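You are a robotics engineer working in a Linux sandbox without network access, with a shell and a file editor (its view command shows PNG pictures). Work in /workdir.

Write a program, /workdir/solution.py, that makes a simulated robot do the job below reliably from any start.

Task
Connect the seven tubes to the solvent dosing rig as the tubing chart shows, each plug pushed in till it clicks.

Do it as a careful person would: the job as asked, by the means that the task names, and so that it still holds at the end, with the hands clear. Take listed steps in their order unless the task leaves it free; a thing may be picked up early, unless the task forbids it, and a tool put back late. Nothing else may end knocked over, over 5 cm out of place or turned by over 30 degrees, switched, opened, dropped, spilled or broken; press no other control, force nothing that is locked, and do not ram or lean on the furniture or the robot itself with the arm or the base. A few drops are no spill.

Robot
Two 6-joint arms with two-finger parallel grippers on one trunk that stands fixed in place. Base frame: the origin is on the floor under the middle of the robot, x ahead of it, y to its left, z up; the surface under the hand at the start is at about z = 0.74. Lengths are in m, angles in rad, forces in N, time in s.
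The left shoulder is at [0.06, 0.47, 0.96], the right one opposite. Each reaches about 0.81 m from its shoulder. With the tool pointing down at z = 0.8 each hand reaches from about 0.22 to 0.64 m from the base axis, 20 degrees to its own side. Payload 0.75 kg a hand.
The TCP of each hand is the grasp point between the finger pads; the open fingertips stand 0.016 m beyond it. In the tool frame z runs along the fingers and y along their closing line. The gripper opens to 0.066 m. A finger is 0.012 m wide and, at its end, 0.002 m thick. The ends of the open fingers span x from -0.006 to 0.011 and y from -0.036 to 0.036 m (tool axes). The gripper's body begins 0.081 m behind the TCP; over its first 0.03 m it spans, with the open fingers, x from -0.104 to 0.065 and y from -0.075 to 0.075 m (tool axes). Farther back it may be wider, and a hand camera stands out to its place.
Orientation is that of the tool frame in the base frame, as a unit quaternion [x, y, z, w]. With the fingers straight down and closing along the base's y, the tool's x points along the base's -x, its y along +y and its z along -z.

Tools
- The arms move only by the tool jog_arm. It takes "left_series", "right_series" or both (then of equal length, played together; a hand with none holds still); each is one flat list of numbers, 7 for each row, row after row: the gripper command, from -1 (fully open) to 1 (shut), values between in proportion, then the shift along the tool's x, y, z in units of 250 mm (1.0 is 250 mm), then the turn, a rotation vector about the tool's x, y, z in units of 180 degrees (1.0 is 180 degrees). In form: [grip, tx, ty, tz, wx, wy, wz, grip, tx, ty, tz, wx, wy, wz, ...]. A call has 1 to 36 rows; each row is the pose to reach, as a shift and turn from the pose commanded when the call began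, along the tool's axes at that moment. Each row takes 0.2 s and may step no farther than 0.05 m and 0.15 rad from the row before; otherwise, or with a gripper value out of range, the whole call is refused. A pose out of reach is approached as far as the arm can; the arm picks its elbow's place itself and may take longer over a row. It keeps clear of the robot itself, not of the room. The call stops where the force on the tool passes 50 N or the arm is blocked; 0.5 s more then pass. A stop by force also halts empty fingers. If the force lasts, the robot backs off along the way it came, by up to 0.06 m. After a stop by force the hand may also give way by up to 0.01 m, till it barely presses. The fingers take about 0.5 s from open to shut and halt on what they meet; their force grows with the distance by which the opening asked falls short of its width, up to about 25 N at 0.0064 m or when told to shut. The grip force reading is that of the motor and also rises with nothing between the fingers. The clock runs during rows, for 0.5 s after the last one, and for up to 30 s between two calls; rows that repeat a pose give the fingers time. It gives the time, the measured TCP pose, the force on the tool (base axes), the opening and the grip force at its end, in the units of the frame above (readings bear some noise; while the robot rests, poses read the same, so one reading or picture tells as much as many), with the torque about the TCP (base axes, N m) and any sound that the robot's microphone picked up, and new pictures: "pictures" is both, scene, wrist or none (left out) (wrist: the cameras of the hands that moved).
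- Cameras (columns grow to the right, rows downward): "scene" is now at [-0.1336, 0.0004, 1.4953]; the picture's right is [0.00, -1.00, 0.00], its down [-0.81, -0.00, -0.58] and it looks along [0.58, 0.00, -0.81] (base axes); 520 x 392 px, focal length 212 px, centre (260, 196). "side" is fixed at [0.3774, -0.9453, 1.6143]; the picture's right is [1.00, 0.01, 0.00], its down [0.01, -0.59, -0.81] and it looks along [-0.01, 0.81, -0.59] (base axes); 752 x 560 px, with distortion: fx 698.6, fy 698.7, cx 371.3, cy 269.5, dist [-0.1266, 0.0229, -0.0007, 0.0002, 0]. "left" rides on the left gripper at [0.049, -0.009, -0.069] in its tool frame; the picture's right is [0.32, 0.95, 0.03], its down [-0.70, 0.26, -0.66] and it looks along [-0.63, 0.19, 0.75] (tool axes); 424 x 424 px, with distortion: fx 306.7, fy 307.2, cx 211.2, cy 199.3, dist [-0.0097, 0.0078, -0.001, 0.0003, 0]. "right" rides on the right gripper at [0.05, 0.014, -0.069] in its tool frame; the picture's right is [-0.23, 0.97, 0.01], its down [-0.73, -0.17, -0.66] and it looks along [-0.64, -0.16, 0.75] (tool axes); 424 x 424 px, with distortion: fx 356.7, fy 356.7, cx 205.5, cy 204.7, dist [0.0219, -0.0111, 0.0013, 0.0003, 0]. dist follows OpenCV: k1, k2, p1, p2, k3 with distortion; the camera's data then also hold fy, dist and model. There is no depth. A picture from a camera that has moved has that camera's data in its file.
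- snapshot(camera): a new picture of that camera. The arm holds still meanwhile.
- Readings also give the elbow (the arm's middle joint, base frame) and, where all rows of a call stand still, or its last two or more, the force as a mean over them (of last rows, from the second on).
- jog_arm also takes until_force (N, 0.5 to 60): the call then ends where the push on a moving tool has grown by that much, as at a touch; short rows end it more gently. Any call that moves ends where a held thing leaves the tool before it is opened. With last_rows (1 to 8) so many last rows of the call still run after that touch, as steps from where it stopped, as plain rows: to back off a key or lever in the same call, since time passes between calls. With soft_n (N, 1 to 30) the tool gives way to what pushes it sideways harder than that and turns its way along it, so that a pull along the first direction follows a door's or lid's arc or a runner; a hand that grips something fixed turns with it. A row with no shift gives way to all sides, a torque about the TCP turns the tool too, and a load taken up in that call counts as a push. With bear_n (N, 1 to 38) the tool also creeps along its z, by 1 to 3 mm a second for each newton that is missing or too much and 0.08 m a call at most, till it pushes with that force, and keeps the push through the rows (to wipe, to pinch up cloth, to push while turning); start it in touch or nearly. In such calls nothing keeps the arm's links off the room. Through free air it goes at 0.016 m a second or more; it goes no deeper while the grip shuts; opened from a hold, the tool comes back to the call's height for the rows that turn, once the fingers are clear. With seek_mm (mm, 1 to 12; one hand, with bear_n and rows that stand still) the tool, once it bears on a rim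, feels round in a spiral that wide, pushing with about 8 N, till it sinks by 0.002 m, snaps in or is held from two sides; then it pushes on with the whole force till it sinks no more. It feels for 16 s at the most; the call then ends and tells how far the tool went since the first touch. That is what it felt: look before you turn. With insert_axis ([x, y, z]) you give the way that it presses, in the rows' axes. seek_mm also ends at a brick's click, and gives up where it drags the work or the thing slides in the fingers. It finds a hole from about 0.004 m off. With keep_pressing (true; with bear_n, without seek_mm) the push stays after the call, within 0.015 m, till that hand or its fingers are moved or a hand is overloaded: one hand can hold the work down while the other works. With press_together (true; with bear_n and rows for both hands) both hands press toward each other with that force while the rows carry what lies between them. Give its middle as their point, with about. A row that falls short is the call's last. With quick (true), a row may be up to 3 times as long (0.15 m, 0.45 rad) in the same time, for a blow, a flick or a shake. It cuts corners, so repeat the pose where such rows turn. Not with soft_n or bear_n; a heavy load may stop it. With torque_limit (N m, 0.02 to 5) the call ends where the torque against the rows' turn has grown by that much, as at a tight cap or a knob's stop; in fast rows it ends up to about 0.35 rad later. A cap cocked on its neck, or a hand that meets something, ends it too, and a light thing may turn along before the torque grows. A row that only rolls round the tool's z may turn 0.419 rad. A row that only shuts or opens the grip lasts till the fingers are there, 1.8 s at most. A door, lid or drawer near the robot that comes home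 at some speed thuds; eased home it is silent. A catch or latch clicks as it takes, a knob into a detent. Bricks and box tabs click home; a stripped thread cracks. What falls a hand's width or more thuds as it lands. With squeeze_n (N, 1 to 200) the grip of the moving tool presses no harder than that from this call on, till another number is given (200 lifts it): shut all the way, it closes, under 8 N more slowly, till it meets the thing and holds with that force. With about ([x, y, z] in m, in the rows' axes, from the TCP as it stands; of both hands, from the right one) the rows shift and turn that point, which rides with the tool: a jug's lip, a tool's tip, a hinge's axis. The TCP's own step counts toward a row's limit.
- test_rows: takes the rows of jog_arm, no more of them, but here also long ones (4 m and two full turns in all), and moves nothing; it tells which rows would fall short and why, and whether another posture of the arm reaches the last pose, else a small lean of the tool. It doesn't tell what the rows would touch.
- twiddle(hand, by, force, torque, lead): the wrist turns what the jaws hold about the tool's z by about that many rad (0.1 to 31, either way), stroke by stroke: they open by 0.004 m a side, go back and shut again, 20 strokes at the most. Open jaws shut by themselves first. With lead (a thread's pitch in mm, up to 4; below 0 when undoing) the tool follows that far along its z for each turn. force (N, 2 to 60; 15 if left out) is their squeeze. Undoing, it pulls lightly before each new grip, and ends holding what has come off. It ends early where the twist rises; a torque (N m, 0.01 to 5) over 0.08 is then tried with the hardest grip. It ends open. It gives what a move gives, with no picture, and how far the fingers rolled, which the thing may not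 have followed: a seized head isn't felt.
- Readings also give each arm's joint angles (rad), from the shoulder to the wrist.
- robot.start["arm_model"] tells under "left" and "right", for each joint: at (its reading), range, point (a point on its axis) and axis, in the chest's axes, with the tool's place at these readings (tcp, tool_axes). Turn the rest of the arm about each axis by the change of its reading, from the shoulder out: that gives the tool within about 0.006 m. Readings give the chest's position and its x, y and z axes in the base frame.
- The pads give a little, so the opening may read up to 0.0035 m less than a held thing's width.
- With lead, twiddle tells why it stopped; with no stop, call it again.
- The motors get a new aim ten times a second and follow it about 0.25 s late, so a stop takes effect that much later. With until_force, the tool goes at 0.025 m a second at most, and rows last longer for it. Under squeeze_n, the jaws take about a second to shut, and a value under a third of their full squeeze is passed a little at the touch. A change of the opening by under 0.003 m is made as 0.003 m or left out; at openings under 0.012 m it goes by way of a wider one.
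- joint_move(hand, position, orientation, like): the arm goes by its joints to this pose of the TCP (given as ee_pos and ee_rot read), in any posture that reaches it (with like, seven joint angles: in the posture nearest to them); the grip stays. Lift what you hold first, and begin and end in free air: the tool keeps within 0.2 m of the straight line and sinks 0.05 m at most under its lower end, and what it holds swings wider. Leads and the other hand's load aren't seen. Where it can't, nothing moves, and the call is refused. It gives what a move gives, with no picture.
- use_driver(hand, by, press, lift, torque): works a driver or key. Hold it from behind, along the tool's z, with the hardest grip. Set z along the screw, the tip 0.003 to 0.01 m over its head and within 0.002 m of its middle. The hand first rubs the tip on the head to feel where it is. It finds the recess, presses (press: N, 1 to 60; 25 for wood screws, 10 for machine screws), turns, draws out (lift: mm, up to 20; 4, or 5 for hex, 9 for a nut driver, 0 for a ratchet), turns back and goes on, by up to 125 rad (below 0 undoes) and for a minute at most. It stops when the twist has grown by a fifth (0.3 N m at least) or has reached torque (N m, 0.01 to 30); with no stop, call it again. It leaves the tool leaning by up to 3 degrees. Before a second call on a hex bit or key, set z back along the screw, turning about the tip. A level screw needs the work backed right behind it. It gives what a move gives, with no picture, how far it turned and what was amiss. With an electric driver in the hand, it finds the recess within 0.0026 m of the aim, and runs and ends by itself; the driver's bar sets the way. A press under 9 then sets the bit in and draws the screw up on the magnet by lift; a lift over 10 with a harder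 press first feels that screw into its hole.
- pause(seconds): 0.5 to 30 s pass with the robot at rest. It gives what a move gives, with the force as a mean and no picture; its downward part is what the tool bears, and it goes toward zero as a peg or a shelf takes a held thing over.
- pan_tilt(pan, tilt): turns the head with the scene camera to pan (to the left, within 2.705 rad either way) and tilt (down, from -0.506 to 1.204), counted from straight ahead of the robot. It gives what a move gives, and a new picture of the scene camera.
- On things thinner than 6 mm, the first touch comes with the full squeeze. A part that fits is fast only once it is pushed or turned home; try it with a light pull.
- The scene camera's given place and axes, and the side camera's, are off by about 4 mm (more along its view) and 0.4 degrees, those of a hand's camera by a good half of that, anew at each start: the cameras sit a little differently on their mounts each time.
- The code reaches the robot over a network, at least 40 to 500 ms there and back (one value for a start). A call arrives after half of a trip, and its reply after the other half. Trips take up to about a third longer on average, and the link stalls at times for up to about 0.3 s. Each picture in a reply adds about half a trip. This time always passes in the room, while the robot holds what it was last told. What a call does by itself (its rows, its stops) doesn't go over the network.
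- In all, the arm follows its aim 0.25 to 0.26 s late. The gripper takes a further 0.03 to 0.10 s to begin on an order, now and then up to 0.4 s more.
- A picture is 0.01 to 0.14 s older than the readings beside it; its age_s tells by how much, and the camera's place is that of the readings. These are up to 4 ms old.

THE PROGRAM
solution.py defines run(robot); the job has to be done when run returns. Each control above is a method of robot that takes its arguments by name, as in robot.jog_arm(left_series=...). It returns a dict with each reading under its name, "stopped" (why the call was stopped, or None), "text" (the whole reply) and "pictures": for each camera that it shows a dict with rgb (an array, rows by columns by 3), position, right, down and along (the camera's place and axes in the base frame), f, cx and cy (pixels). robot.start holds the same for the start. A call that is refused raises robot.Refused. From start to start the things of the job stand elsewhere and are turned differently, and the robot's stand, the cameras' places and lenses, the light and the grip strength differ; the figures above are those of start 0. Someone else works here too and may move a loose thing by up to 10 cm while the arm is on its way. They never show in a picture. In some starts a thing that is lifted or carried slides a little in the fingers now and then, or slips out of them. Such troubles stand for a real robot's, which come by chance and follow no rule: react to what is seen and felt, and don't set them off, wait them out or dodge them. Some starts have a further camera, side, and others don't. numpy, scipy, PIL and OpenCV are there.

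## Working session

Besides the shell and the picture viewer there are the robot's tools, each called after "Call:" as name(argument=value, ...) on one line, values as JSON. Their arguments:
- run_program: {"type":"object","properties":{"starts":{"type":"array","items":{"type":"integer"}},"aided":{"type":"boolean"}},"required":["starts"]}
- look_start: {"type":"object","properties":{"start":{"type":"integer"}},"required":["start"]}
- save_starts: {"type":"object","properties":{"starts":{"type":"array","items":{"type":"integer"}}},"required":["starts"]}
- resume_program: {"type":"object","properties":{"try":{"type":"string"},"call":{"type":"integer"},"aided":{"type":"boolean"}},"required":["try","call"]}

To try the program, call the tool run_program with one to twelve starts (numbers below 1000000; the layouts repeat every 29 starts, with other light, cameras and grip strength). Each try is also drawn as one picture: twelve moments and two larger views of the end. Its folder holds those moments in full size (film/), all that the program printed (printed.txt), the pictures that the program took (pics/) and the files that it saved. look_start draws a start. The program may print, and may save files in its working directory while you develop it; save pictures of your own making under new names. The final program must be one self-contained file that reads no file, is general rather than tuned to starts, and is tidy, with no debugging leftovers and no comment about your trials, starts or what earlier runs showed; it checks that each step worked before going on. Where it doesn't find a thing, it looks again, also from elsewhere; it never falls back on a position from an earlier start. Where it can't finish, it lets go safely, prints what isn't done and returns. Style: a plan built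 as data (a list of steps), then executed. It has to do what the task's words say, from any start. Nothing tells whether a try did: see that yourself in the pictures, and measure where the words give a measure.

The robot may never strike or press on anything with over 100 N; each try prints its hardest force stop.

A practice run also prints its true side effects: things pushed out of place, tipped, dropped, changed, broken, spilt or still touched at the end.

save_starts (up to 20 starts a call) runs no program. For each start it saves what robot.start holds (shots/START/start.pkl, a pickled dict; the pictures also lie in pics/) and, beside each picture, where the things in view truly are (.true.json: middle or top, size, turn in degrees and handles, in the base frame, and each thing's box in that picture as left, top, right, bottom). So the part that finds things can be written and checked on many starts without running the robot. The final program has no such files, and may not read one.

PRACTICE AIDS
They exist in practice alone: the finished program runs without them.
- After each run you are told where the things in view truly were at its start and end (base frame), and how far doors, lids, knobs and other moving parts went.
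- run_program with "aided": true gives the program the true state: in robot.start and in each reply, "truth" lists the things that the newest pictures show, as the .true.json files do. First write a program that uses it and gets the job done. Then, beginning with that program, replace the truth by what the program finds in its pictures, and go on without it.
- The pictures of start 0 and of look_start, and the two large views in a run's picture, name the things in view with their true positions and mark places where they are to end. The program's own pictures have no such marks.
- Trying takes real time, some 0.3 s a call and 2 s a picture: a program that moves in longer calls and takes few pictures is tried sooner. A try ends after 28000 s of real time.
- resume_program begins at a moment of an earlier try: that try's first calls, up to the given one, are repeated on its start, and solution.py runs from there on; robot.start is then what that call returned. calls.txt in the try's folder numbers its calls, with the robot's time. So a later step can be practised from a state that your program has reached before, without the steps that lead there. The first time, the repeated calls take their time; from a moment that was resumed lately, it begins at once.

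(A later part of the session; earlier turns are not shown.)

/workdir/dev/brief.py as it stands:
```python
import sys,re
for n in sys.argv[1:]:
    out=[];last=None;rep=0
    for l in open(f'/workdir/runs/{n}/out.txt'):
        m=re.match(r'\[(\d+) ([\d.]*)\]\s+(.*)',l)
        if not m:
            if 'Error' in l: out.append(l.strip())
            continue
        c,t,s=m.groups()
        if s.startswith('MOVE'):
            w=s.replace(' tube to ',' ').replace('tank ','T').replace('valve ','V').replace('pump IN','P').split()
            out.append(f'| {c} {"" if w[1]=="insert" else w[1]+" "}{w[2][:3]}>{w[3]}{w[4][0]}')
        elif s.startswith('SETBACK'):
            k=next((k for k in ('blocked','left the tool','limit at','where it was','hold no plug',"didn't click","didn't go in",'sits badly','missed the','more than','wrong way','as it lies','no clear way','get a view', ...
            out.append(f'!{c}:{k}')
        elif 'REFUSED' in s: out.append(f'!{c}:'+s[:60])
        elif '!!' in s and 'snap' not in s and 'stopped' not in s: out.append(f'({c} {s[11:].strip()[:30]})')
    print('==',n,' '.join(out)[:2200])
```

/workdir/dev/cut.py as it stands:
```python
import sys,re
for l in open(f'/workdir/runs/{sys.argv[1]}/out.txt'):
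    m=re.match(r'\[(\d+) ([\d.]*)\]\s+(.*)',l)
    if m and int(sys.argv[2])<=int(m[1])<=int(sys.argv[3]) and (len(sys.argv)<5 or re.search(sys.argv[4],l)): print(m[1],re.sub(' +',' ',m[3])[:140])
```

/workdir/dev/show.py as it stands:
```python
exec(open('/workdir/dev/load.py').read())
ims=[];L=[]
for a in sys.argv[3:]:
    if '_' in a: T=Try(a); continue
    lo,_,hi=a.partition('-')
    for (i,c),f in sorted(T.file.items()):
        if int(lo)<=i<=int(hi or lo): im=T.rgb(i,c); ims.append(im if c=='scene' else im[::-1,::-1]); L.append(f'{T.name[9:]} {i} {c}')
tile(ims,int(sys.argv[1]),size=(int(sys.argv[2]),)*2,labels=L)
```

```bash
cd /workdir; cat src/f_hand.py
```

```text
# ------------------------------------------------------------------- handling

PICK_OPENING, LOOSE_OPENING, TUBE_OPENING = 22 * MM, 20 * MM, 16 * MM
GRIP_DEPTH, CARRY_HEIGHT = 13 * MM, 0.07
PUSHES = (5, 13, 19, 25, 31, 36)

# Where the pin feels for the hole at each approach: left and up in mm, and whether it sweeps about.
SEARCHES = ([(0, 0, False), (0, 2, False)],
            [(0, 0, False), (0, -2, False), (2.2, 0.5, False), (-2.2, 0.5, False)],
            [(0, 1, True), (0, 4, True), (-2, 2, True), (2, 2, True)])

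# Ways to hold the shut fingers as a rake, facing the rig or leaning sideways:
# yaw, pitch and roll in degrees, and how near to the rig the tips can then get.
RAKES = ([(yaw, pitch, roll, 13 * MM) for pitch, yaw, roll in product((30, 38, 45), (0, 20, -20), (0, 12, -12))]
         + [(side * yaw, pitch, -side * roll, 3 * MM)
            for pitch, roll, yaw, side in product((5, 15, 25, -10), (33, 39, 43), (90, 80), (1, -1))])


def tip_drop(axes, opening):
    """How far the lowest fingertip corner is under the TCP."""
    return -(hand_outline(opening)[:8] @ axes[2]).min()


class Handling:
    """The things that a hand does with a plug."""

    def __init__(self, space):
        self.space = space

    def on_table(self, arm, place, axes, opening, room=4 * MM):
        """The posture with the TCP over place and the fingertips on the table, or None."""
        drop = tip_drop(axes, opening)
        low = np.r_[place[:2], self.space.rig.table + drop]
        posture = self.space.reach(arm, low, axes, opening, room)
        if posture is None or (hand_outline(opening)[32:] @ axes[2]).min() + drop < 0.012:
            return None
        clear = all(self.space.reach(arm, low + rise * UP, axes, opening, room) is not None for rise in (0.025, 0.05))
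        return posture if clear else None

    def pick_posture(self, arm, place, yaw, pitch, roll, opening=PICK_OPENING):
        axes = tool_axes(yaw, pitch, roll)
        return self.on_table(arm, place - GRIP_DEPTH * axes[:, 2], axes, opening, room=7 * MM)

    @cache
    def port_roll(self, arm, port, pitch):
        """The least roll about the plug with which the arm can work at a port between its neighbours, or None."""
        rig = self.space.rig
        neighbours = {port - 1, port + 1} & set(range(len(PORT_Y)))
        for roll in np.array([0, 7, -7, 14, -14, 21, -21]) * DEG:
            axes = tool_axes(rig.yaw, pitch, roll)
            home = rig.port(port) - GRIP_DEPTH * axes[:, 2] - 12 * MM * rig.inward
            if all(self.space.reach(arm, home - out * rig.inward, axes, 13 * MM, room, neighbours) is not None
                   for out, room in ((0, 2 * MM), (0.04, 2 * MM), (-0.012, -1))):
                return roll
        return None

    def nearest_first(self, place):
        return sorted(self.space.arms, key=lambda arm: np.linalg.norm(arm.chain.shoulder - place))

    def way_to_insert(self, place, yaw, port, favourite=None):
        """Arm and posture that best pick a plug so that it can go on into its port, or None."""
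        ways = []
        for arm, pitch in product(self.space.arms, np.array([30, 25, 35, 40, 45]) * DEG):
            port_roll = self.port_roll(arm, port, pitch)
            for roll in np.array([0, 8, -8, 15, -15]) * DEG if port_roll is not None else ():
                posture = self.pick_posture(arm, place, yaw, pitch, roll)
                if posture is not None:
                    stretch = np.linalg.norm(arm.chain.shoulder - self.space.rig.port(port))
                    cost = abs(pitch - 30 * DEG) + abs(port_roll) + 3 * abs(roll) + stretch + 0.1 * (arm is not favourite)
                    ways.append((cost, (arm, posture)))
                    break
        return min(ways, key=lambda way: way[0], default=(0, None))[1]

    def way_to_drag(self, place, yaw, shift, twist, opening):
        """Arm and postures to take what lies at place and lay it down shifted and turned, or None."""
        for roll, pitch, arm, flip in product(np.array([0, 9, -9]) * DEG, np.array([12, 0, 25, 38]) * DEG,
                                              self.nearest_first(place + shift / 2), (0, np.pi)):
            posture = self.pick_posture(arm, place, yaw + flip, pitch, roll, opening)
            if posture is not None:
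                goal = self.pick_posture(arm, place + shift, yaw + flip + twist, pitch, 0, opening)
                if goal is not None and abs(goal[5] - posture[5]) < 2.8:
                    return arm, posture, goal
        return None

    def way_to_rake(self, place, shift):
        """Arm and postures to set the shut fingertips behind the tube at place and shift them, or None."""
        rig = self.space.rig
        gap = max(-rig.local(place)[0], 5 * MM)
        for (yaw, pitch, roll, nearest), arm in product(RAKES, self.nearest_first(place)):
            axes = tool_axes(rig.yaw + yaw * DEG, pitch * DEG, roll * DEG)
            behind = place + min(0.011, gap - nearest) * rig.inward - axes @ FINGERTIPS.mean(0)
            posture = self.on_table(arm, behind, axes, SHUT, room=0) if gap > 1.4 * nearest else None
            goal = None if posture is None else self.on_table(arm, place + shift - axes @ FINGERTIPS.mean(0), axes, SHUT)
            if goal is not None:
                return arm, posture, goal
        return None

    def lower(self, arm, posture, opening, press=2.5, slant=0.0):
        """Come down from above till the fingertips rest on the table."""
        place, axes = arm.chain.pose(posture)
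        up = UP - slant * self.space.rig.inward
        self.space.go(arm, arm.chain.joints(place + 0.05 * up, axes), opening)
        above = arm.chain.joints(place + 0.018 * up, axes)
        senses = np.where(posture >= above, 1.0, -1.0)
        senses[0] = np.sign(arm.chain.levers(posture)[0] @ self.space.rig.inward)
        aim = arm.aim_for(above + senses * PLAY)
        for _ in range(3):
            arm.play(np.linspace(aim - senses * RUN_UP, aim, 3)[[0, 0, 1, 2]])
            aim = aim + above - arm.posture
            if abs((arm.place - place - 0.018 * up) @ axes[:, 1]) < 1.5 * MM:
                break
        aim = posture - (arm.posture - arm.aim) - arm.chain.levers(posture) @ UP * press / STIFFNESS
        arm.play([(arm.aim + aim) / 2, aim])
        note('lowered', np.round((arm.place - place) @ rot_z(np.arctan2(axes[0, 1], -axes[1, 1]) + np.pi) * 1e3, 1), np.round(turn_vector(axes.T @ arm.axes) / DEG, 1), arm.reply[arm.name + '_wrist_force'])

    def shift(self, arm, by, opening=None, picture=False):
        """Move the hand straight by a vector, or by as much of it as the arm can."""
        for share in (1, 0.7, 0.4, 0):
            goal = arm.chain.joints(arm.place + share * by, arm.axes)
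            way = goal is not None and arm.straight(arm.posture, goal, 0.02)
            if way:
                return arm.play([arm.aim_for(q) for q in way], opening, picture)

    def pick(self, arm, plug, posture):
        """Take a plug off the table."""
        self.lower(arm, posture, PICK_OPENING)
        arm.play([arm.aim] * 3, SHUT)
        middle, axis = (plug.place + 0.5 * MM * UP - arm.place) @ arm.axes, heading(plug.yaw) @ arm.axes
        note('gripped', plug.colour, 'table', round((arm.place[2] - tip_drop(arm.axes, arm.gap) - self.space.rig.table) * 1e3, 1), 'mid', np.round(middle * 1e3, 1), 'pitch', round(np.arctan2(axis[2], -axis[0]) / DEG, 1), 'gap', arm.gap, arm.reply[arm.name + '_finger_force'])
        self.check_grip(arm)
        if arm.gap > 12.3 * MM * self.space.rig.scale:
            raise Setback("the fingers hold more than the plug")
        arm.hold = Hold(plug.colour, middle * (1, 0, 1), np.arctan2(axis[2], -axis[0]))
        self.shift(arm, CARRY_HEIGHT * UP)
        self.check_grip(arm)

    def check_grip(self, arm):
        if arm.gap < 8 * MM:
            raise Setback("the fingers hold no plug")

    def drag(self, arm, posture, goal, opening):
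        """Take a plug or a bit of tube, carry it low over the table and lay it down."""
        self.lower(arm, posture, opening)
        arm.play([arm.aim] * 3, SHUT)
        note('pinched', arm.gap, round((arm.place[2] - tip_drop(arm.axes, arm.gap) - self.space.rig.table) * 1e3, 1))
        if arm.gap < 0.8 * MM:
            raise Setback("the fingers missed the tube")
        self.shift(arm, 0.03 * UP)
        self.lay_down(arm, goal, 0.03)

    def lay_down(self, arm, posture, height):
        place, axes = arm.chain.pose(posture)
        self.space.go(arm, arm.chain.joints(place + height * UP, axes), slow=True)
        arm.play([arm.aim_for(arm.chain.joints(place + rise * UP, axes)) for rise in np.linspace(height, -4 * MM, 4)[1:]])
        self.let_go(arm, 0.07 * UP)

    def let_go(self, arm, away):
        arm.hold = None
        arm.play([arm.aim] * 2, LOOSE_OPENING)
        self.shift(arm, away)

    def rake(self, arm, posture, goal):
        """Set the shut fingertips down behind a tube and draw it over the table."""
        self.lower(arm, posture, SHUT, press=1.0, slant=0.35)
        way = arm.straight(posture, goal, 0.012)
        if not way:
            raise Setback("the arm can't draw the tube out")
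        senses = np.sign(goal - posture)
        arm.play([arm.aim_for(q + senses * PLAY) - arm.chain.levers(q) @ UP * 3 / STIFFNESS for q in way])
        note('raked', np.round((arm.place - arm.chain.pose(posture)[0]) * 1e3, 1), arm.reply[arm.name + '_wrist_force'])
        self.shift(arm, 0.07 * UP)

    def insert(self, arm, port):
        """Carry the held plug to a port, feel its pin into the hole and push till it clicks."""
        rig = self.space.rig
        feeler = Feeler(self, arm, port)
        for search in SEARCHES:
            feeler.hover()
            self.check_grip(arm)
            arm.hold = see_hold(arm, arm.hold, rig.scale)
            feeler = Feeler(self, arm, port)
            feeler.touch_face()
            if any(feeler.probe((y * MM, z * MM), sweep) > 2.5 * MM for y, z, sweep in search) and feeler.push():
                return self.let_go(arm, 0.05 * (UP - 0.3 * rig.inward))
            feeler.back_out()
        raise Setback("the plug didn't go in")

    def take_at_port(self, arm, colour, port, depth):
        """Take hold of a plug that hangs loose in its port, and draw it out."""
        rig = self.space.rig
        pitch = 28 * DEG
        axes = tool_axes(rig.yaw, pitch, self.port_roll(arm, port, pitch) or 0.0)
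        middle = rig.port(port) + (depth - PIN_TIP * rig.scale) * rig.inward
        self.lower(arm, arm.chain.joints(middle - GRIP_DEPTH * axes[:, 2], axes), LOOSE_OPENING + 2 * MM, press=0)
        arm.play([arm.aim] * 3, SHUT)
        arm.hold = Hold(colour, (middle - arm.place) @ arm.axes * (1, 0, 1), pitch)
        self.check_grip(arm)
        Feeler(self, arm, port).back_out()


class Feeler:
    """Fine moves of a held plug at a port.

    The joints stick and give, so each approach ends with all of them turning the
    same way, and a force is made by aiming each joint ahead by its own give.
    """

    def __init__(self, hands, arm, port):
        self.space, self.rig, self.arm = hands.space, hands.space.rig, arm
        pitches = min(arm.hold.pitch, 56 * DEG) + np.array([0, 2, -2, 4, -4, 6]) * DEG
        pitch = next((pitch for pitch in pitches if hands.port_roll(arm, port, pitch) is not None), None)
        if pitch is None or np.cross(arm.hold.axis, FINGERTIPS[0] - arm.hold.middle)[1] < 1.5 * MM:
            raise Setback("the plug sits badly in the fingers")
        self.axes = tool_axes(self.rig.yaw, pitch, hands.port_roll(arm, port, pitch))
        self.hole = self.rig.port(port)
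        self.tip = arm.hold.middle + PIN_TIP * self.rig.scale * arm.hold.axis
        self.senses = np.sign(self.posture(0) - self.posture(-0.01))
        self.give = arm.chain.levers(self.posture(0)) @ self.rig.axes / STIFFNESS[:, None]
        self.lag = SAG + arm.error[:6]

    def posture(self, depth, offset=(0, 0)):
        posture = self.arm.chain.joints(self.hole + self.rig.axes @ (depth, *offset) - self.axes @ self.tip, self.axes)
        if posture is None:
            raise Setback("the port is out of reach with this grip")
        return posture

    def pin(self):
        """The pin's tip from the hole, in the rig's axes."""
        return (self.arm.place + self.arm.axes @ self.tip - self.hole) @ self.rig.axes

    def aim(self, depth, offset, push=0.0, stir=(0, 0), beat=0):
        force = (push, stir[0] * np.cos(beat * np.pi / 2), stir[1] * np.sin(beat * np.pi / 2))
        return self.posture(depth, offset) - self.lag + self.give @ force

    def hover(self):
        self.space.go(self.arm, self.posture(-0.025, (0, CARRY_HEIGHT - PORT_OVER_TABLE + PLUG_HEIGHT)), picture=True, slow=True)

    def touch_face(self):
        """Touch the face above the hole, to learn how far along the camera's line of sight the pin's tip is."""
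        self.lag = self.space.draw_up(self.arm, self.posture(-0.016, (0, 9 * MM)), self.senses)
        sight = (self.tip - self.arm.eye) * (1, 0, 1)
        self.tip += sight / (sight @ self.arm.hold.axis) * (1.0 * MM - self.probe((0, 9 * MM), sweep=False))

    def line_up(self, offset):
        for _ in range(3):
            aim = self.aim(-4 * MM, offset)
            back = aim - self.senses * np.maximum(np.abs(aim - self.aim(-0.02, offset)), RUN_UP)
            self.arm.play([back, back, (back + aim) / 2, aim])
            self.lag = self.arm.posture - self.arm.aim
            note('  lined', np.round(self.pin() * 1e3, 1), pin=self.pin())
            if np.linalg.norm(self.pin()[1:] - offset) < (0.8 * MM if offset[1] < 0.008 else 2 * MM):
                return

    def probe(self, offset, sweep):
        """Press the pin lightly at an offset from the hole; gives how deep it got."""
        self.line_up(offset)
        if self.arm.gap < 8 * MM:
            raise Setback("the plug has left the fingers")
        if sweep:
            aims = [self.aim(min(3, i - 3) * MM, offset, max(0, i - 6) * 0.3, (3, 4.5), i) for i in range(1, 17)]
        else:
            aims = [self.aim(depth * MM, offset) for depth in (-2, 0, 1.5, 3)]
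            aims += [self.aim(3 * MM, offset, 2 + i / 4, (1.5, 3), i) for i in range(8)]
        self.arm.play(aims + [self.aim(3 * MM, offset, 4)])
        note(' probe', np.round(np.array(offset) * 1e3, 1), sweep, np.round(self.pin() * 1e3, 1), self.arm.reply[self.arm.name + '_wrist_force'], self.arm.gap, pin=self.pin())
        return self.pin()[0]

    def push(self):
        """Push ever harder, stirring against the friction, till the plug clicks."""
        self.arm.sounds.clear()
        for low, high in zip(PUSHES, PUSHES[1:]):
            depth, *offset = self.pin() + (2 * MM, 0, 0)
            aims = [self.aim(depth, offset, low + (high - low) * i / 8, (1.5, 4.5), i) for i in range(1, 9)]
            with suppress(Setback):
                self.arm.play(aims + [self.aim(depth, offset, high)])
            note(' push', high, np.round(self.pin() * 1e3, 1), self.arm.reply[self.arm.name + '_wrist_force'], self.arm.gap)
            if self.arm.heard("snap", "click") or self.pin()[0] > 0.016 or self.arm.gap < 8 * MM:
                break
        slack = self.arm.aim_for(self.arm.posture)
        self.arm.play([(self.arm.aim + slack) / 2, slack])
        note(' slack', np.round(self.pin() * 1e3, 1), pin=self.pin())
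        return self.arm.heard("snap", "click")

    def back_out(self):
        offset = self.pin()[1:]
        self.arm.play([self.aim(depth * MM, offset, push) for depth, push in ((0, -3), (-5, -8), (-15, -10), (-30, -6), (-45, -4))])
```

```bash
cd /workdir; cat src/g_plan.py src/h_job.py
```

```text
# ------------------------------------------------------------------- planning
# A plug that is lifted out from under a connected tube hooks it and pulls it taut.
# So the order of the tubes is planned, and some are first drawn out of the way.
# Costs are in rough units of trouble: 1 is a move that will probably go wrong.

LEFT_LIMIT, RIGHT_LIMIT = 0.53, -0.44
DRAGS = np.add.outer([-0.14, -0.09, -0.045, 0, 0.045, 0.1],
                     1j * np.array([-0.3, -0.24, -0.18, -0.12, -0.06, 0, 0.06, 0.12, 0.18, 0.24, 0.3])).ravel()
DRAG_COST, EARLY_COST, OUT_OF_REACH = 0.25, 0.25, 3.0


@dataclass
class Move:
    """Insert the plug at a node of a tube, or drag or rake that node by a shift and a turn."""
    kind: str
    tube: Tube
    node: int
    shift: complex = 0
    turn: float = 0
    arm: Arm = None
    posture: np.ndarray = None
    goal: np.ndarray = None

    @property
    def spot(self):
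        return self.tube.line[self.node]


@dataclass
class Step:
    """A tube's turn in the plan: which option and end it begins with, and whether its drag can't wait till then."""
    tube: Tube
    cost: float
    option: int
    end: int
    early: bool


def cornering(spots, yaws):
    """Whether the hand would meet the rig if it took what lies there: 0 to 1."""
    return ramp(abs(spots - 1j * np.clip(spots.imag, -0.38, 0.38)) - 0.045 * abs(np.sin(yaws)), 0.045, 0.02)


def snagging(lines, starts, goals, other, fast):
    """Cost of carrying a point of each line from start to goal, over another tube that may lie across it."""
    points, along = spaced(other, 40), np.linspace(0, TUBE_LENGTH, 40)
    nodes = np.c_[lines, (lines[:, 1:] + lines[:, :-1]) / 2]
    starts, goals = starts[:, None], np.broadcast_to(goals, starts.shape)[:, None]
    way = np.sign((goals - starts).imag)
    haul = way * (goals - points).imag
    hooked = (ramp(np.abs(nodes[..., None] - points).min(1), 0.028 if fast else 0.014, 0.009)
              * ramp(way * (points - starts).imag, -0.035 if fast else -0.01, -0.005) * ramp(haul, 0, 0.04))
    near = np.abs(starts - points).min(1)
    if not fast:
        return (hooked * (0.05 + haul)).max(1) + 0.25 * ramp(near, 0.018, 0.008)
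    taut = np.maximum(abs(goals - other[0]) - along, abs(goals - other[-1]) - along[::-1])
    return (hooked * (5 * haul + 1.5 * ramp(taut, -0.06, 0))).max(1) + 0.6 * ramp(near, 0.032, 0.01)


class Options:
    """The ways to deal with one tube: as it lies (the first), or after a drag or a rake; from either end."""

    def __init__(self, planner, tube):
        self.planner, self.tube = planner, tube
        self.moves, self.own, self.among = [], None, None
        self.in_way, self.early = {}, np.zeros(1)
        self.weigh([Move("insert", tube, 0)], tube.line[None], np.zeros(1))

    def likely_moves(self):
        """Rakes near the rig, and drags that stay on the table and don't push much tube ahead."""
        tube = self.tube
        for node, (spot, yaw) in enumerate(zip(tube.line, bearings(tube.line, tube.seated))):
            if any(abs(node - end) <= 6 for end in tube.seated) or (node in ENDS and node not in tube.plugs):
                continue
            if node not in ENDS and spot.real > -0.085:
                yield Move("rake", tube, node, -np.clip(0.1 + spot.real, 0.05, 0.085))
            level = np.clip(-np.pi / 2 - yaw, -1.5, 1.5)
            for shift, turn in product(DRAGS, [level] if abs(level) < 0.5 else [level, 0]):
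                goal = spot + shift
                pushed = max(abs(end - node) * shift.imag * np.sign((tube.line[end] - spot).imag) for end in tube.loose)
                if (cornering(spot - 0.01, yaw) < 1 and pushed < 0.62 and (shift or abs(turn) > 0.5)
                        and self.planner.edge + 0.06 < goal.real < -0.09 and RIGHT_LIMIT < goal.imag < LEFT_LIMIT):
                    yield Move("drag", tube, node, shift, turn)

    def add_drags(self):
        tube, planner, moves = self.tube, self.planner, list(self.likely_moves())
        if not moves:
            return
        nodes, shifts, turns = (np.array([getattr(move, name) for move in moves]) for name in ("node", "shift", "turn"))
        spots, before = tube.line[nodes], np.tile(tube.line, (len(moves), 1))
        lines = drawn(before, nodes, spots + shifts, turns, tube.seated)
        inner = np.min([abs(nodes - end) for end in tube.loose], axis=0)
        efforts = (DRAG_COST + 0.1 * planner.drags[tube.colour] + 0.3 * abs(shifts) + 0.6 * abs(shifts.real) + 0.05 * np.minimum(inner, 5)
                   + 4 * abs(lines[np.arange(len(moves)), nodes] - spots - shifts) + planner.misgiving(tube, spots))
        pinch = np.array([0.2 if move.kind == "rake" else 0.4 if move.node in ENDS else 1.2 for move in moves])
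        early = np.full(len(moves), EARLY_COST)
        for other in planner.others(tube):
            now = pinch * (1 + len(other.seated)) * ramp(distance_to(other.line, spots), 0.02, 0.009)
            now += snagging(before, spots, spots + shifts, other.line, False)
            then = (0.6 + 2 * pinch) * ramp(distance_to(other.loop, spots), 0.035, 0.012)
            then += snagging(before, spots, spots + shifts, other.loop, True)
            self.in_way[other] = np.c_[[0, 0], [now, then]]
            early += now if other.loose else then
            early += sum(0.5 * ramp(abs(lines - other.line[end]).min(1), 0.035, 0.018) for end in other.loose)
        self.early = np.r_[0, early]
        for end in tube.seated:
            efforts += 5 * ramp(abs(spots + shifts - tube.line[end]) - abs(nodes - end) * TUBE_LENGTH / (NODES - 1), -0.04, -0.01)
        self.weigh(self.moves[:1] + moves, np.r_[[tube.line], lines], np.r_[0, efforts])

    def weigh(self, moves, lines, efforts):
        """Costs by option and first end: its own, and those due to each other tube while loose and once connected."""
        tube, planner = self.tube, self.planner
        self.moves = moves
        self.own = np.repeat(efforts[:, None], len(tube.loose), axis=1)
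        self.among = {other: np.zeros((2, *self.own.shape)) for other in planner.others(tube)}
        for column, first in enumerate(tube.loose):
            steps = [(lines, first, tube.seated)]
            if not tube.seated:
                turns = -bearings(lines, [])[:, first] - np.pi * (first == 0)
                after = drawn(lines, np.full(len(lines), first), SEATS[tube.ports[first]], turns, release=False)
                steps.append((after, NODES - 1 - first, [first]))
                self.own[:, column] += 0.3 * (abs(lines[:, first] - SEATS[tube.ports[first]]))
            for state, end, seated in steps:
                cost = planner.awkwardness(tube, state, end, seated)
                if end == first:
                    cost[0] = 0.1 * cost[0] + planner.misgiving(tube, state[0, end]) + OUT_OF_REACH * (not planner.insertion(tube, end))
                self.own[:, column] += cost
                for other, costs in self.among.items():
                    for fast, line in enumerate((other.line, other.loop)):
                        costs[fast, :, column] += snagging(state, state[:, end], SEATS[tube.ports[end]] - 0.03, line, fast)

    def best(self, waiting):
        """The best step for this tube while the tubes in waiting are still loose."""
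        late = sum(costs[int(other not in waiting)] for other, costs in self.in_way.items())
        costs = self.own + sum(costs[int(other not in waiting)] for other, costs in self.among.items())
        costs = costs + np.minimum(self.early, late)[:, None]
        option, column = np.unravel_index(costs.argmin(), costs.shape)
        return Step(self.tube, costs[option, column], option, self.tube.loose[column], (self.early < late)[option])


class Planner:
    def __init__(self, hands):
        self.hands = hands
        self.tubes, self.edge = [], None
        self.drags = Counter()
        self.tried = []

    def others(self, tube):
        return [other for other in self.tubes if other is not tube]

    def remember(self, move):
        self.tried.append((move.tube.colour, move.spot))
        self.drags[move.tube.colour] += move.kind != "insert"

    def misgiving(self, tube, spots):
        """Cost of trying again where this tube has been tried and still lies."""
        return sum(0.5 * ramp(abs(spots - spot), 0.018, 0.008) for colour, spot in self.tried if colour == tube.colour)

    def awkwardness(self, tube, lines, end, seated):
        """Cost of taking the plug at this end of each line, for its place and heading alone."""
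        spots, yaws = lines[:, end], bearings(lines, seated)[:, end] + np.pi * (end == 0)
        cells = np.round([spots.real / 0.02, spots.imag / 0.03, yaws / 0.3]).T
        handy = np.array([self.handy(tube.ports[end], *cell) for cell in cells])
        return (np.maximum(cornering(spots, yaws), ~handy) + ramp(abs(yaws), 125 * DEG, 170 * DEG)
                + 0.3 * ramp(spots.real - self.edge, 0.04, 0.015) + 2 * ramp(lines.real.min(1) - self.edge, 0.008, -0.005)
                + ramp(np.maximum(spots.imag - LEFT_LIMIT, RIGHT_LIMIT - spots.imag), 0, 0.05))

    @cache
    def handy(self, port, x, y, yaw):
        """Whether a plug that lies in this cell can go straight into the port."""
        rig = self.hands.space.rig
        return bool(self.hands.way_to_insert(raised(rig, complex(0.02 * x, 0.03 * y), 0), rig.yaw + 0.3 * yaw, port))

    def insertion(self, tube, end):
        return end in tube.plugs and self.work_out(Move("insert", tube, end))

    def work_out(self, move, place=None, yaw=None):
        """The move with an arm and its postures, or None; place and yaw give its node as seen from near."""
        rig, tube, plug = self.hands.space.rig, move.tube, move.tube.plugs.get(move.node)
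        if place is None:
            place = plug.place if plug else raised(rig, move.spot, 2 * MM)
            yaw = plug.yaw if plug else rig.yaw + bearings(tube.line, [])[move.node]
        shift = rig.axes @ (move.shift.real, move.shift.imag, 0) * rig.scale
        if move.kind == "insert":
            way = self.hands.way_to_insert(place, yaw, tube.ports[move.node], move.arm)
        elif move.kind == "drag":
            way = self.hands.way_to_drag(place, yaw, shift, move.turn, PICK_OPENING if plug else TUBE_OPENING)
        else:
            way = self.hands.way_to_rake(place, shift)
        return way and Move(move.kind, tube, move.node, move.shift, move.turn, *way)

    def next_move(self, tubes, edge):
        self.tubes, self.edge = tubes, edge
        options = {tube: Options(self, tube) for tube in tubes if tube.loose}
        if any(step.cost > DRAG_COST + 0.1 for step in self.best_order(options)):
            for choices in options.values():
                choices.add_drags()
        while options:
            steps = self.best_order(options)
            step = max(steps, key=lambda step: step.early or (step.option > 0 and step.cost > 1))
            choices = options[step.tube]
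            move = self.work_out(choices.moves[step.option]) if step.option else self.insertion(step.tube, step.end)
            if move:
                note('plan', ' '.join(f"{s.tube.colour[:3]}{'*' * bool(s.option)}{'!' * bool(s.early)}{s.end}:{s.cost:.2f}" for s in steps))
                return move
            if step.option:
                choices.own[step.option] = np.inf
            else:
                del options[step.tube]
        return None

    def best_order(self, options):
        """The cheapest order of steps; it pays to go on with a tube that is half done or was just moved."""
        latest = self.tried[-1][0] if self.tried else None

        @cache
        def rest(waiting):
            orders = []
            for tube in (tube for tube in options if tube in waiting):
                later = waiting - {tube}
                step, (cost, steps) = options[tube].best(later), rest(later)
                delay = sum(0.3 * len(other.seated) + 0.03 * (other.colour == latest) for other in later)
                orders.append((cost + step.cost + delay, [step, *steps]))
            return min(orders, key=lambda order: order[0], default=(0, []))

        return rest(frozenset(options))[1]


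# -------------------------------------------------------------------- the job

PORT_NAMES = ("tank 1", "tank 2", "tank 3", *(f"valve {n}" for n in range(1, 7)), "valve OUT", "pump IN",
              "tank 4", "tank 5", "tank 6")
SEATED_DEPTH = 6.0 * MM
MOST_ROUNDS = 60

# Views of the rig for calibration, as (port, distance, yaw, pitch in degrees).
RIG_VIEWS = {
    "left": [(2, 0.36, 0, 10), (3, 0.28, -0.15, 15), (1, 0.23, 0.5, 15), (0, 0.16, 0, 22), (2, 0.16, 0, 28),
             (5, 0.24, -0.65, 15), (5, 0.16, 0, 30), (9, 0.17, 0, 38), (6, 0.22, 0.6, 15)],
    "right": [(12, 0.36, 0, 10), (11, 0.28, 0.15, 15), (12, 0.23, -0.55, 15), (13, 0.16, 0, 28),
              (11, 0.16, 0, 30), (10, 0.17, 0, 38), (9, 0.2, 0.3, 30), (11, 0.24, 0.7, 15)]}


@dataclass(frozen=True)
class Connection:
    """One plug of a tube and the port that it belongs in."""
    colour: str
    port: int

    def __str__(self):
        return f"{self.colour} tube to {PORT_NAMES[self.port]}"


class Job:
    def __init__(self, robot):
        self.robot = robot
        self.space = Workspace(robot)
        self.hands = Handling(self.space)
        self.overview = None
        self.calibration = None
        self.connections = []
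        self.planner = Planner(self.hands)
        self.busy = None

    @property
    def rig(self):
        return self.space.rig

    @property
    def port_colours(self):
        return [connection.colour for connection in self.connections]

    def open_connections(self):
        return [c for c in self.connections if c.port not in self.space.seated]

    def use(self, arm):
        """One arm works at a time; the other waits at the side."""
        self.space.rest(self.space.other(arm))
        self.busy = arm
        return arm

    # -- getting ready

    def stand_clear(self):
        for arm in self.space.arms:
            arm.swing_to(self.space.rest_posture(arm))

    def find_rig(self):
        for pan, tilt in ((0.1, 0.85), (0.4, 0.7), (-0.3, 0.7), (0.0, 1.0)):
            self.overview = Picture(self.robot.pan_tilt(pan=pan, tilt=tilt)["pictures"]["scene"])
            rig, tanks = spot_rig(self.overview)
            note('rig', rig.state, tanks)
            if tanks > 2.2:
                self.space.rig = rig
                self.calibration = Calibration(self.space)
                return
        raise Setback("the rig wasn't found")

    def calibrate(self, arm):
        self.use(arm)
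        marks = [self.calibration.add(arm, self.space.look(arm, self.rig.port(port) + 0.02 * UP, distance,
                                                           self.rig.yaw + yaw, pitch * DEG))
                 for port, distance, yaw, pitch in RIG_VIEWS[arm.name]]
        self.calibration.add_fingers(arm)
        note('cal', marks, len(self.calibration.tips), self.rig.state, np.round(arm.error[:6] / DEG, 1), round(self.calibration.miss, 2), rig=self.rig.state, err=[a.error for a in self.space.arms], fingers=[a.fingers for a in self.space.arms])
        if sum(marks) < 15 or self.calibration.miss > 2:
            raise Setback(f"the {arm.name} camera didn't make out the ports")

    def study_chart(self):
        middle = spot_chart(self.overview, self.rig)
        views = ((0.5, 0.0), (0.53, -0.07), (0.53, 0.07), (0.42, 0.0), (0.53, -0.16), (0.53, 0.16))
        for arm, (distance, y) in product(self.space.arms, views):
            view = self.space.look(self.use(arm), chart_points(self.rig, 0.2, middle + y), distance,
                                   self.rig.yaw - 0.3 * arm.side, 55 * DEG, sight=(0.026, 0, 0.017))
            colours = read_chart(view, self.rig, middle + y)
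            note('chart', round(middle, 2), colours and ''.join(c[-1] if c == BLACK else c[0] for c in colours))
            if colours:
                self.connections = [Connection(colour, port) for port, colour in enumerate(colours)]
                return
        raise Setback("the chart couldn't be read")

    # -- seeing how the tubes lie

    def survey(self, attempt):
        """The tubes as seen along the rig from both sides, and the table's edge; each attempt looks from elsewhere."""
        rig, views = self.rig, []
        x, turned = ((-0.15, 0), (-0.11, 0.3), (-0.19, -0.3))[attempt % 3]
        for arm in (self.busy, self.space.other(self.busy)):
            target = raised(rig, complex(x, 0.035 + 0.285 * arm.side), 0)
            views.append(self.space.look(arm, target, 0.47, rig.yaw - (1.5 - turned) * arm.side, -22 * DEG, sight=(-0.02, 0, 0.017)))
        table = TableMap(rig, views)
        tubes = [table.tube(colour, self.port_colours, self.space.seated) for colour in COLOURS]
        unseen = [tube.line[end] for tube in tubes if tube for end in tube.loose if end not in tube.plugs]
        for spot in unseen[:2]:
            with suppress(Setback):
                target = raised(rig, spot, 0)
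                arm = self.use(self.hands.nearest_first(target)[0])
                views.append(self.space.look(arm, target, 0.3, rig.yaw - 0.5 * arm.side, -5 * DEG, sight=(0.012, 0, 0.017)))
        if unseen:
            table = TableMap(rig, views)
            tubes = [table.tube(colour, self.port_colours, self.space.seated) for colour in COLOURS]
        note('survey', attempt, len(views), ' '.join(f"{t.colour[:3]}{round(length(t.line) * 100)}{'?' * (len(t.loose) - len(t.plugs))}" for t in tubes if t), round(table.edge, 3), lines={t.colour: t.line for t in tubes if t}, seated=self.space.seated, views=len(views))
        return [tube for tube in tubes if tube], table.edge

    def look_closely(self, move):
        """The move worked out anew from a close look at its node, and the plug seen there if it is an end."""
        arm, rig, tube = self.use(move.arm), self.rig, move.tube
        across = arm.chain.pose(move.posture)[1][:, 1]
        yaw = rig.yaw if move.kind == "rake" else np.arctan2(-across[0], across[1])
        target = raised(rig, move.spot, PLUG_HEIGHT)
        view = self.space.look(arm, target, 0.19, yaw, 5 * DEG, sight=(0.016, 0, 0.017))
        if move.node in ENDS:
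            plug = next(iter(find_plugs(view, rig, tube.colour, tube.ports.values(), target, heading(tube.plugs[move.node].yaw))), None)
            seen = plug and (plug.place, plug.yaw)
        else:
            plug, seen = None, find_stretch(view, rig, tube.colour, move.spot)
        if not seen:
            raise Setback("the tube isn't where it was seen")
        note('close', tube.colour, np.round((seen[0] - target) * 1e3, 1), plug and round(wrap(plug.yaw - tube.plugs[move.node].yaw) / DEG), 'match', plug and round(plug.match, 2), 'crowd', round(sum(ramp(distance_to(o.line, move.spot), 0.018, 0.008) for o in self.planner.others(tube)), 2), place=seen[0], yaw=seen[1])
        move = self.planner.work_out(move, *seen)
        if not move:
            raise Setback("the tube can't be taken as it lies")
        return move, plug

    # -- doing it

    def make(self, move, plug):
        arm = self.use(move.arm)
        if move.kind == "rake":
            self.hands.rake(arm, move.posture, move.goal)
        elif move.kind == "drag":
            self.hands.drag(arm, move.posture, move.goal, PICK_OPENING if plug else TUBE_OPENING)
        else:
            port = move.tube.ports[move.node]
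            self.hands.pick(arm, plug, move.posture)
            self.hands.insert(arm, port)
            self.space.seated.add(port)

    def put_aside(self, tube, end):
        """Lay a held plug down where it lies free and its tube has no urge to spring away."""
        arm, rig = self.busy, self.rig
        goals, yaws = map(np.ravel, np.meshgrid(np.add.outer(np.arange(-0.24, -0.1, 0.04), 1j * np.arange(-0.42, 0.5, 0.04)),
                                                np.array([-90, -50, 0, 50, 90]) * DEG))
        loops = np.tile(loop_between(tube.ports), (len(goals), 1))
        lines = drawn(loops, np.full(len(goals), end), goals, yaws, tube.seated)
        seat = SEATS[tube.ports[end]]
        costs = self.planner.awkwardness(tube, lines, end, tube.seated) + 6 * abs(lines[:, end] - goals) + 0.5 * abs(goals - seat)
        costs += sum(0.6 * ramp(distance_to(other.line, lines[:, end]), 0.04, 0.01) for other in self.planner.others(tube))
        costs += sum(5 * ramp(abs(goals - tube.line[node]), TUBE_LENGTH - 0.07, TUBE_LENGTH - 0.03) for node in tube.seated)
        for i, pitch in product(np.argsort(costs)[:80], np.clip(arm.hold.pitch, [5 * DEG, 25 * DEG], [45 * DEG, 35 * DEG])):
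            posture = self.hands.pick_posture(arm, raised(rig, goals[i], 0), rig.yaw + yaws[i], pitch, 0)
            if posture is not None:
                note('aside', np.round(goals[i], 2), round(yaws[i] / DEG), round(costs[i], 2))
                self.hands.lay_down(arm, posture, CARRY_HEIGHT)
                return

    def recover(self, move=None):
        """Lay down whatever the working hand holds and lift it clear."""
        arm = self.busy
        if move and arm.hold and arm.gap > 8 * MM:
            with suppress(Setback):
                self.put_aside(move.tube, move.node)
        if arm.opening == SHUT and arm.gap > 0.8 * MM:
            with suppress(Setback):
                self.hands.shift(arm, -max(0.0, self.rig.local(arm.place)[0] + 0.11) * self.rig.inward)
                self.hands.shift(arm, (self.rig.table + 6 * MM + tip_drop(arm.axes, LOOSE_OPENING) - arm.place[2]) * UP)
        for _ in range(3):
            if arm.opening == SHUT or arm.place[2] < self.rig.table + 0.06:
                with suppress(Setback):
                    self.hands.let_go(arm, 0.07 * UP)

    def depth_in(self, connection):
        """How deep its plug is seen to sit, or None; a doubt is checked from other sides."""
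        arm, depths = self.use(self.hands.nearest_first(self.rig.port(connection.port))[0]), []
        for yaw in (0.0, -0.45, 0.45):
            view = self.space.look(arm, self.rig.port(connection.port) - 0.015 * self.rig.inward, 0.18,
                                   self.rig.yaw + yaw * arm.side, 10 * DEG)
            depth = seat_depth(view, self.rig, connection.colour, connection.port)
            note('depth', connection, depth and round(depth * 1e3, 1))
            depths += [] if depth is None else [depth]
            if (depth or 0) > SEATED_DEPTH or (depth is None and connection.port not in self.space.seated):
                break
        return max(depths, default=None)

    def inspect(self, connections):
        """Look at these ports; a plug that hangs loose in one is put in anew."""
        for connection in connections:
            depth = self.depth_in(connection)
            if depth is not None and depth > SEATED_DEPTH and connection.port in self.space.seated:
                continue
            self.space.seated.discard(connection.port)
            if depth is not None:
                self.hands.take_at_port(self.busy, connection.colour, connection.port, depth)
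                self.hands.insert(self.busy, connection.port)
                self.space.seated.add(connection.port)

    def connect_all(self):
        searches = 0
        for _ in range(MOST_ROUNDS):
            move = None
            try:
                searches += 1
                if not self.open_connections():
                    self.inspect(self.connections if self.busy.side > 0 else self.connections[::-1])
                elif searches == 4:
                    self.inspect(self.open_connections())
                if not self.open_connections() or searches > 8:
                    break
                move = self.planner.next_move(*self.survey(searches - 1))
                if move:
                    searches = 0
                    note('MOVE', move.kind, move.tube.colour, 'tube to', PORT_NAMES[move.tube.ports[ENDS[move.node > 7]]], move.arm.name, move.node, np.round(move.spot, 3), np.round(move.shift, 2), round(move.turn / DEG), spot=move.spot, shift=move.shift)
                    self.planner.remember(move)
                    self.make(*self.look_closely(move))
            except Setback as trouble:
                note('SETBACK', move and move.tube.colour, trouble)
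                self.recover(move)

    def clear_hands(self):
        for arm in self.space.arms:
            self.space.rest(arm)


def run(robot):
    job = Job(robot)
    left, right = job.space.arms
    plan = [("stand clear", job.stand_clear, ()),
            ("find the rig", job.find_rig, ()),
            ("calibrate the right arm", job.calibrate, (right,)),
            ("calibrate the left arm", job.calibrate, (left,)),
            ("read the chart", job.study_chart, ()),
            ("connect the tubes", job.connect_all, ()),
            ("clear the hands", job.clear_hands, ())]
    for name, step, arguments in plan:
        step(*arguments)
    print("Not done:", [str(c) for c in job.open_connections()])
```

```bash
cd /workdir; tail -5 runs/013_start2/out.txt; cat runs/013_start2/printed.txt | tail; ls runs/013_start2; tail -3 runs/013_start2/calls.txt | cut -c1-200; python3 dev/brief.py 013_start1 013_start6 013_start7; cat dev/top.py
```

```text
[122 348.2] plan blu0:0.00 gre0:0.28 pur0:0.43 yel*15:0.36 red*15:0.37 ora*0:0.38
[122 348.2] MOVE insert blue tube to valve 4 left 0 (-0.098+0.126j) 0 0
[124 361.4] close blue [-0.9  3.6  0. ] 1 match 0.92 crowd 0.0
[127 366.3] lowered [-0.1  0.7  0.7] [-0.2 -0.2  0.1] [-4.0, 2.0, 3.8]
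[128 367.9] gripped blue table 0.8 mid [ 0.6 -0.3 14. ] pitch 30.2 gap 0.0115 33.5
calls.txt
film
film.png
out.txt
pics
printed.txt
solution.py
128 367.9 s jog_arm
129 369.5 s jog_arm
130 375.8 s jog_arm
== 013_start1 | 24 drag yel>T3l | 37 yel>V1l | 59 yel>T3l | 83 red>T1l | 105 red>V2l | 128 drag bla>Pr | 141 bla>VOUTl | 162 bla>Pr | 183 drag blu>T5r | 196 blu>V4l | 217 blu>T5r | 238 drag gre>T4r | 251 gre>V5l | 272 gre>T4r | 293 pur>T6r | 313 pur>V6l | 339 drag ora>T2l !341:where it was | 343 drag ora>T2l !345:where it was | 347 drag ora>T2l !349:where it was | 351 drag ora>T2l !353:where it was | 355 drag ora>T2l !357:where it was | 359 drag ora>T2l !361:where it was | 363 drag ora>V3r | 376 drag ora>T2l !378:where it was | 380 drag ora>V3r | 394 drag ora>T2l !396:where it was | 398 drag ora>T2l | 411 drag ora>T2r | 425 drag ora>T2l | 438 drag ora>T2l !440:where it was | 442 drag ora>T2l !444:where it was | 446 drag ora>T2l !448:where it was
== 013_start6 | 24 drag blu>T5l | 37 drag bla>Pr | 52 bla>VOUTl | 73 bla>Pr | 94 drag blu>T5l | 108 blu>T5r | 129 blu>V4l | 151 pur>V6l | 173 pur>T6r | 193 gre>V5l | 216 gre>T4r | 239 drag yel>T3l | 253 yel>V1l | 274 yel>T3l | 297 drag red>T1l | 311 red>V2l | 333 red>T1l | 354 ora>V3l
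== 013_start7 | 24 drag blu>T5r | 37 drag yel>T3l | 50 yel>V1l | 70 yel>T3l | 92 drag red>V2l | 107 red>V2l | 131 drag bla>VOUTl | 143 drag bla>VOUTl | 156 red>T1l | 178 drag bla>VOUTl | 191 drag bla>Pr | 204 drag bla>VOUTl | 217 blu>V4l | 239 blu>T5r | 259 pur>T6r | 284 pur>V6l | 306 drag bla>Pr | 320 drag gre>T4r | 335 drag bla>VOUTl | 348 drag bla>VOUTl | 363 drag gre>T4l | 375 drag bla>Pl | 388 ora>V3l | 410 bla>VOUTl | 432 bla>Pl | 454 drag ora>T2l | 467 drag ora>T2l | 480 drag gre>T4l | 493 gre>V5l | 516 gre>T4r
exec(open('/workdir/dev/load.py').read())
# top.py cols mm_per_px try [call ranges]
cols=int(sys.argv[1]); res=float(sys.argv[2])*MM; ims=[];L=[]
X,Y=np.meshgrid(np.arange(0.03,-0.34,-res),np.arange(0.62,-0.5,-res),indexing='ij')
def px(z): return (int(round((0.62-z.imag)/res)),int(round((0.03-z.real)/res)))
def top(T,i):
    n=[n for n in T.notes if n[0]==i and n[1]=='survey'][0][2]
    I=sorted({k for k,c in T.file if k<=i and c!='scene'})[-n['views']:]
    V=[T.view(k) for k in I[:2]]; P=raised(T.rig,X+1j*Y,3*MM)
    src=np.argmax([v.sample(np.float32(~v.fingers),P)/np.linalg.norm(P-v.place,axis=-1) for v in V],axis=0)
    S=[v.sample(v.rgb/np.percentile(v.grey,80)*0.85,P) for v in V]
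    im=np.uint8(np.clip(np.choose(src[...,None],S),0,1)*255).copy()
    if os.environ.get('LINES'):
        for c,l in n['lines'].items():
            for z in l: cv2.circle(im,px(z),1,(255,0,255),-1)
    for m in T.notes:
        if m[0]==i and m[1]=='MOVE':
            cv2.circle(im,px(m[2]['spot']),5,(255,0,255),1)
            if m[2]['shift']: cv2.arrowedLine(im,px(m[2]['spot']),px(m[2]['spot']+m[2]['shift']),(255,0,255),1,tipLength=0.1)
    return im
args=sys.argv[3:]
for k,a in enumerate(args):
    if '_' in a:
        T=Try(a); S=T.calls('survey'); mv={int(l[1:].split()[0]):' '.join(l.replace('tube to','').split()[3:9]+l.split()[-1:]) for l in T.out if 'MOVE' in l}
        if k+1==len(args) or '_' in args[k+1]: I=S
        else: continue
    else:
        lo,_,hi=a.partition('-'); I=[i for i in S if int(lo)<=i<=int(hi or lo)]
    for i in I: ims.append(top(T,i)); L.append(f'{T.name[9:]} {i} '+mv.get(i,''))
tile(ims,cols,labels=L)
```

```bash
cd /workdir; python3 dev/cut.py 013_start27 470 520 | cut -c1-170
```

```text
472 depth red tube to tank 1 9.2
473 depth orange tube to tank 2 8.9
474 depth yellow tube to tank 3 10.6
475 depth yellow tube to valve 1 10.2
476 depth red tube to valve 2 0.1
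477 depth red tube to valve 2 0.8
478 depth red tube to valve 2 None
481 lowered [-0.8 1.8 -0.4] [-0.3 0.1 0.1] [0.0, -0.7, 1.5]
483 !! jog_arm pop
484 held red [ 4.6 -2.8] pitch 33.0 score 0.88 0.0117
486 lined [-6.2 -1.4 9.2]
487 probe [0. 9.] False [-2.2 -2.7 3.3] [-10.7, 0.8, -1.6] 0.0117
488 lined [-3.8 -1. 0.1]
489 lined [-3.5 0.3 -0.5]
490 probe [0. 0.] False [ 4.2 0.9 -1.1] [-8.3, -0.6, 0.0] 0.0114
491 push 13 [ 5.9 1. -1.4] [-18.7, -0.3, 3.6] 0.0114
492 !! jog_arm snap
492 push 19 [ 8.8 1. -0.8] [-17.3, -0.8, -2.3] 0.0114
493 slack [ 8.6 0.6 -0.4]
496 depth orange tube to valve 3 10.6
497 depth blue tube to valve 4 10.0
498 depth green tube to valve 5 8.7
499 depth purple tube to valve 6 9.5
500 depth black tube to valve OUT 9.2
501 depth black tube to pump IN 9.9
503 depth green tube to tank 4 10.0
504 depth blue tube to tank 5 9.1
505 depth purple tube to tank 6 9.4
506 cpu 236.581788387
```

```bash
cd /workdir; python3 dev/show.py 3 424 013_start27 476 477 478; cp v/a.png v/b.png; LINES=1 python3 dev/top.py 3 2.2 013_start1 339 363 376 398 411 438 013_start6 354-380
```

```text
(no output)
```

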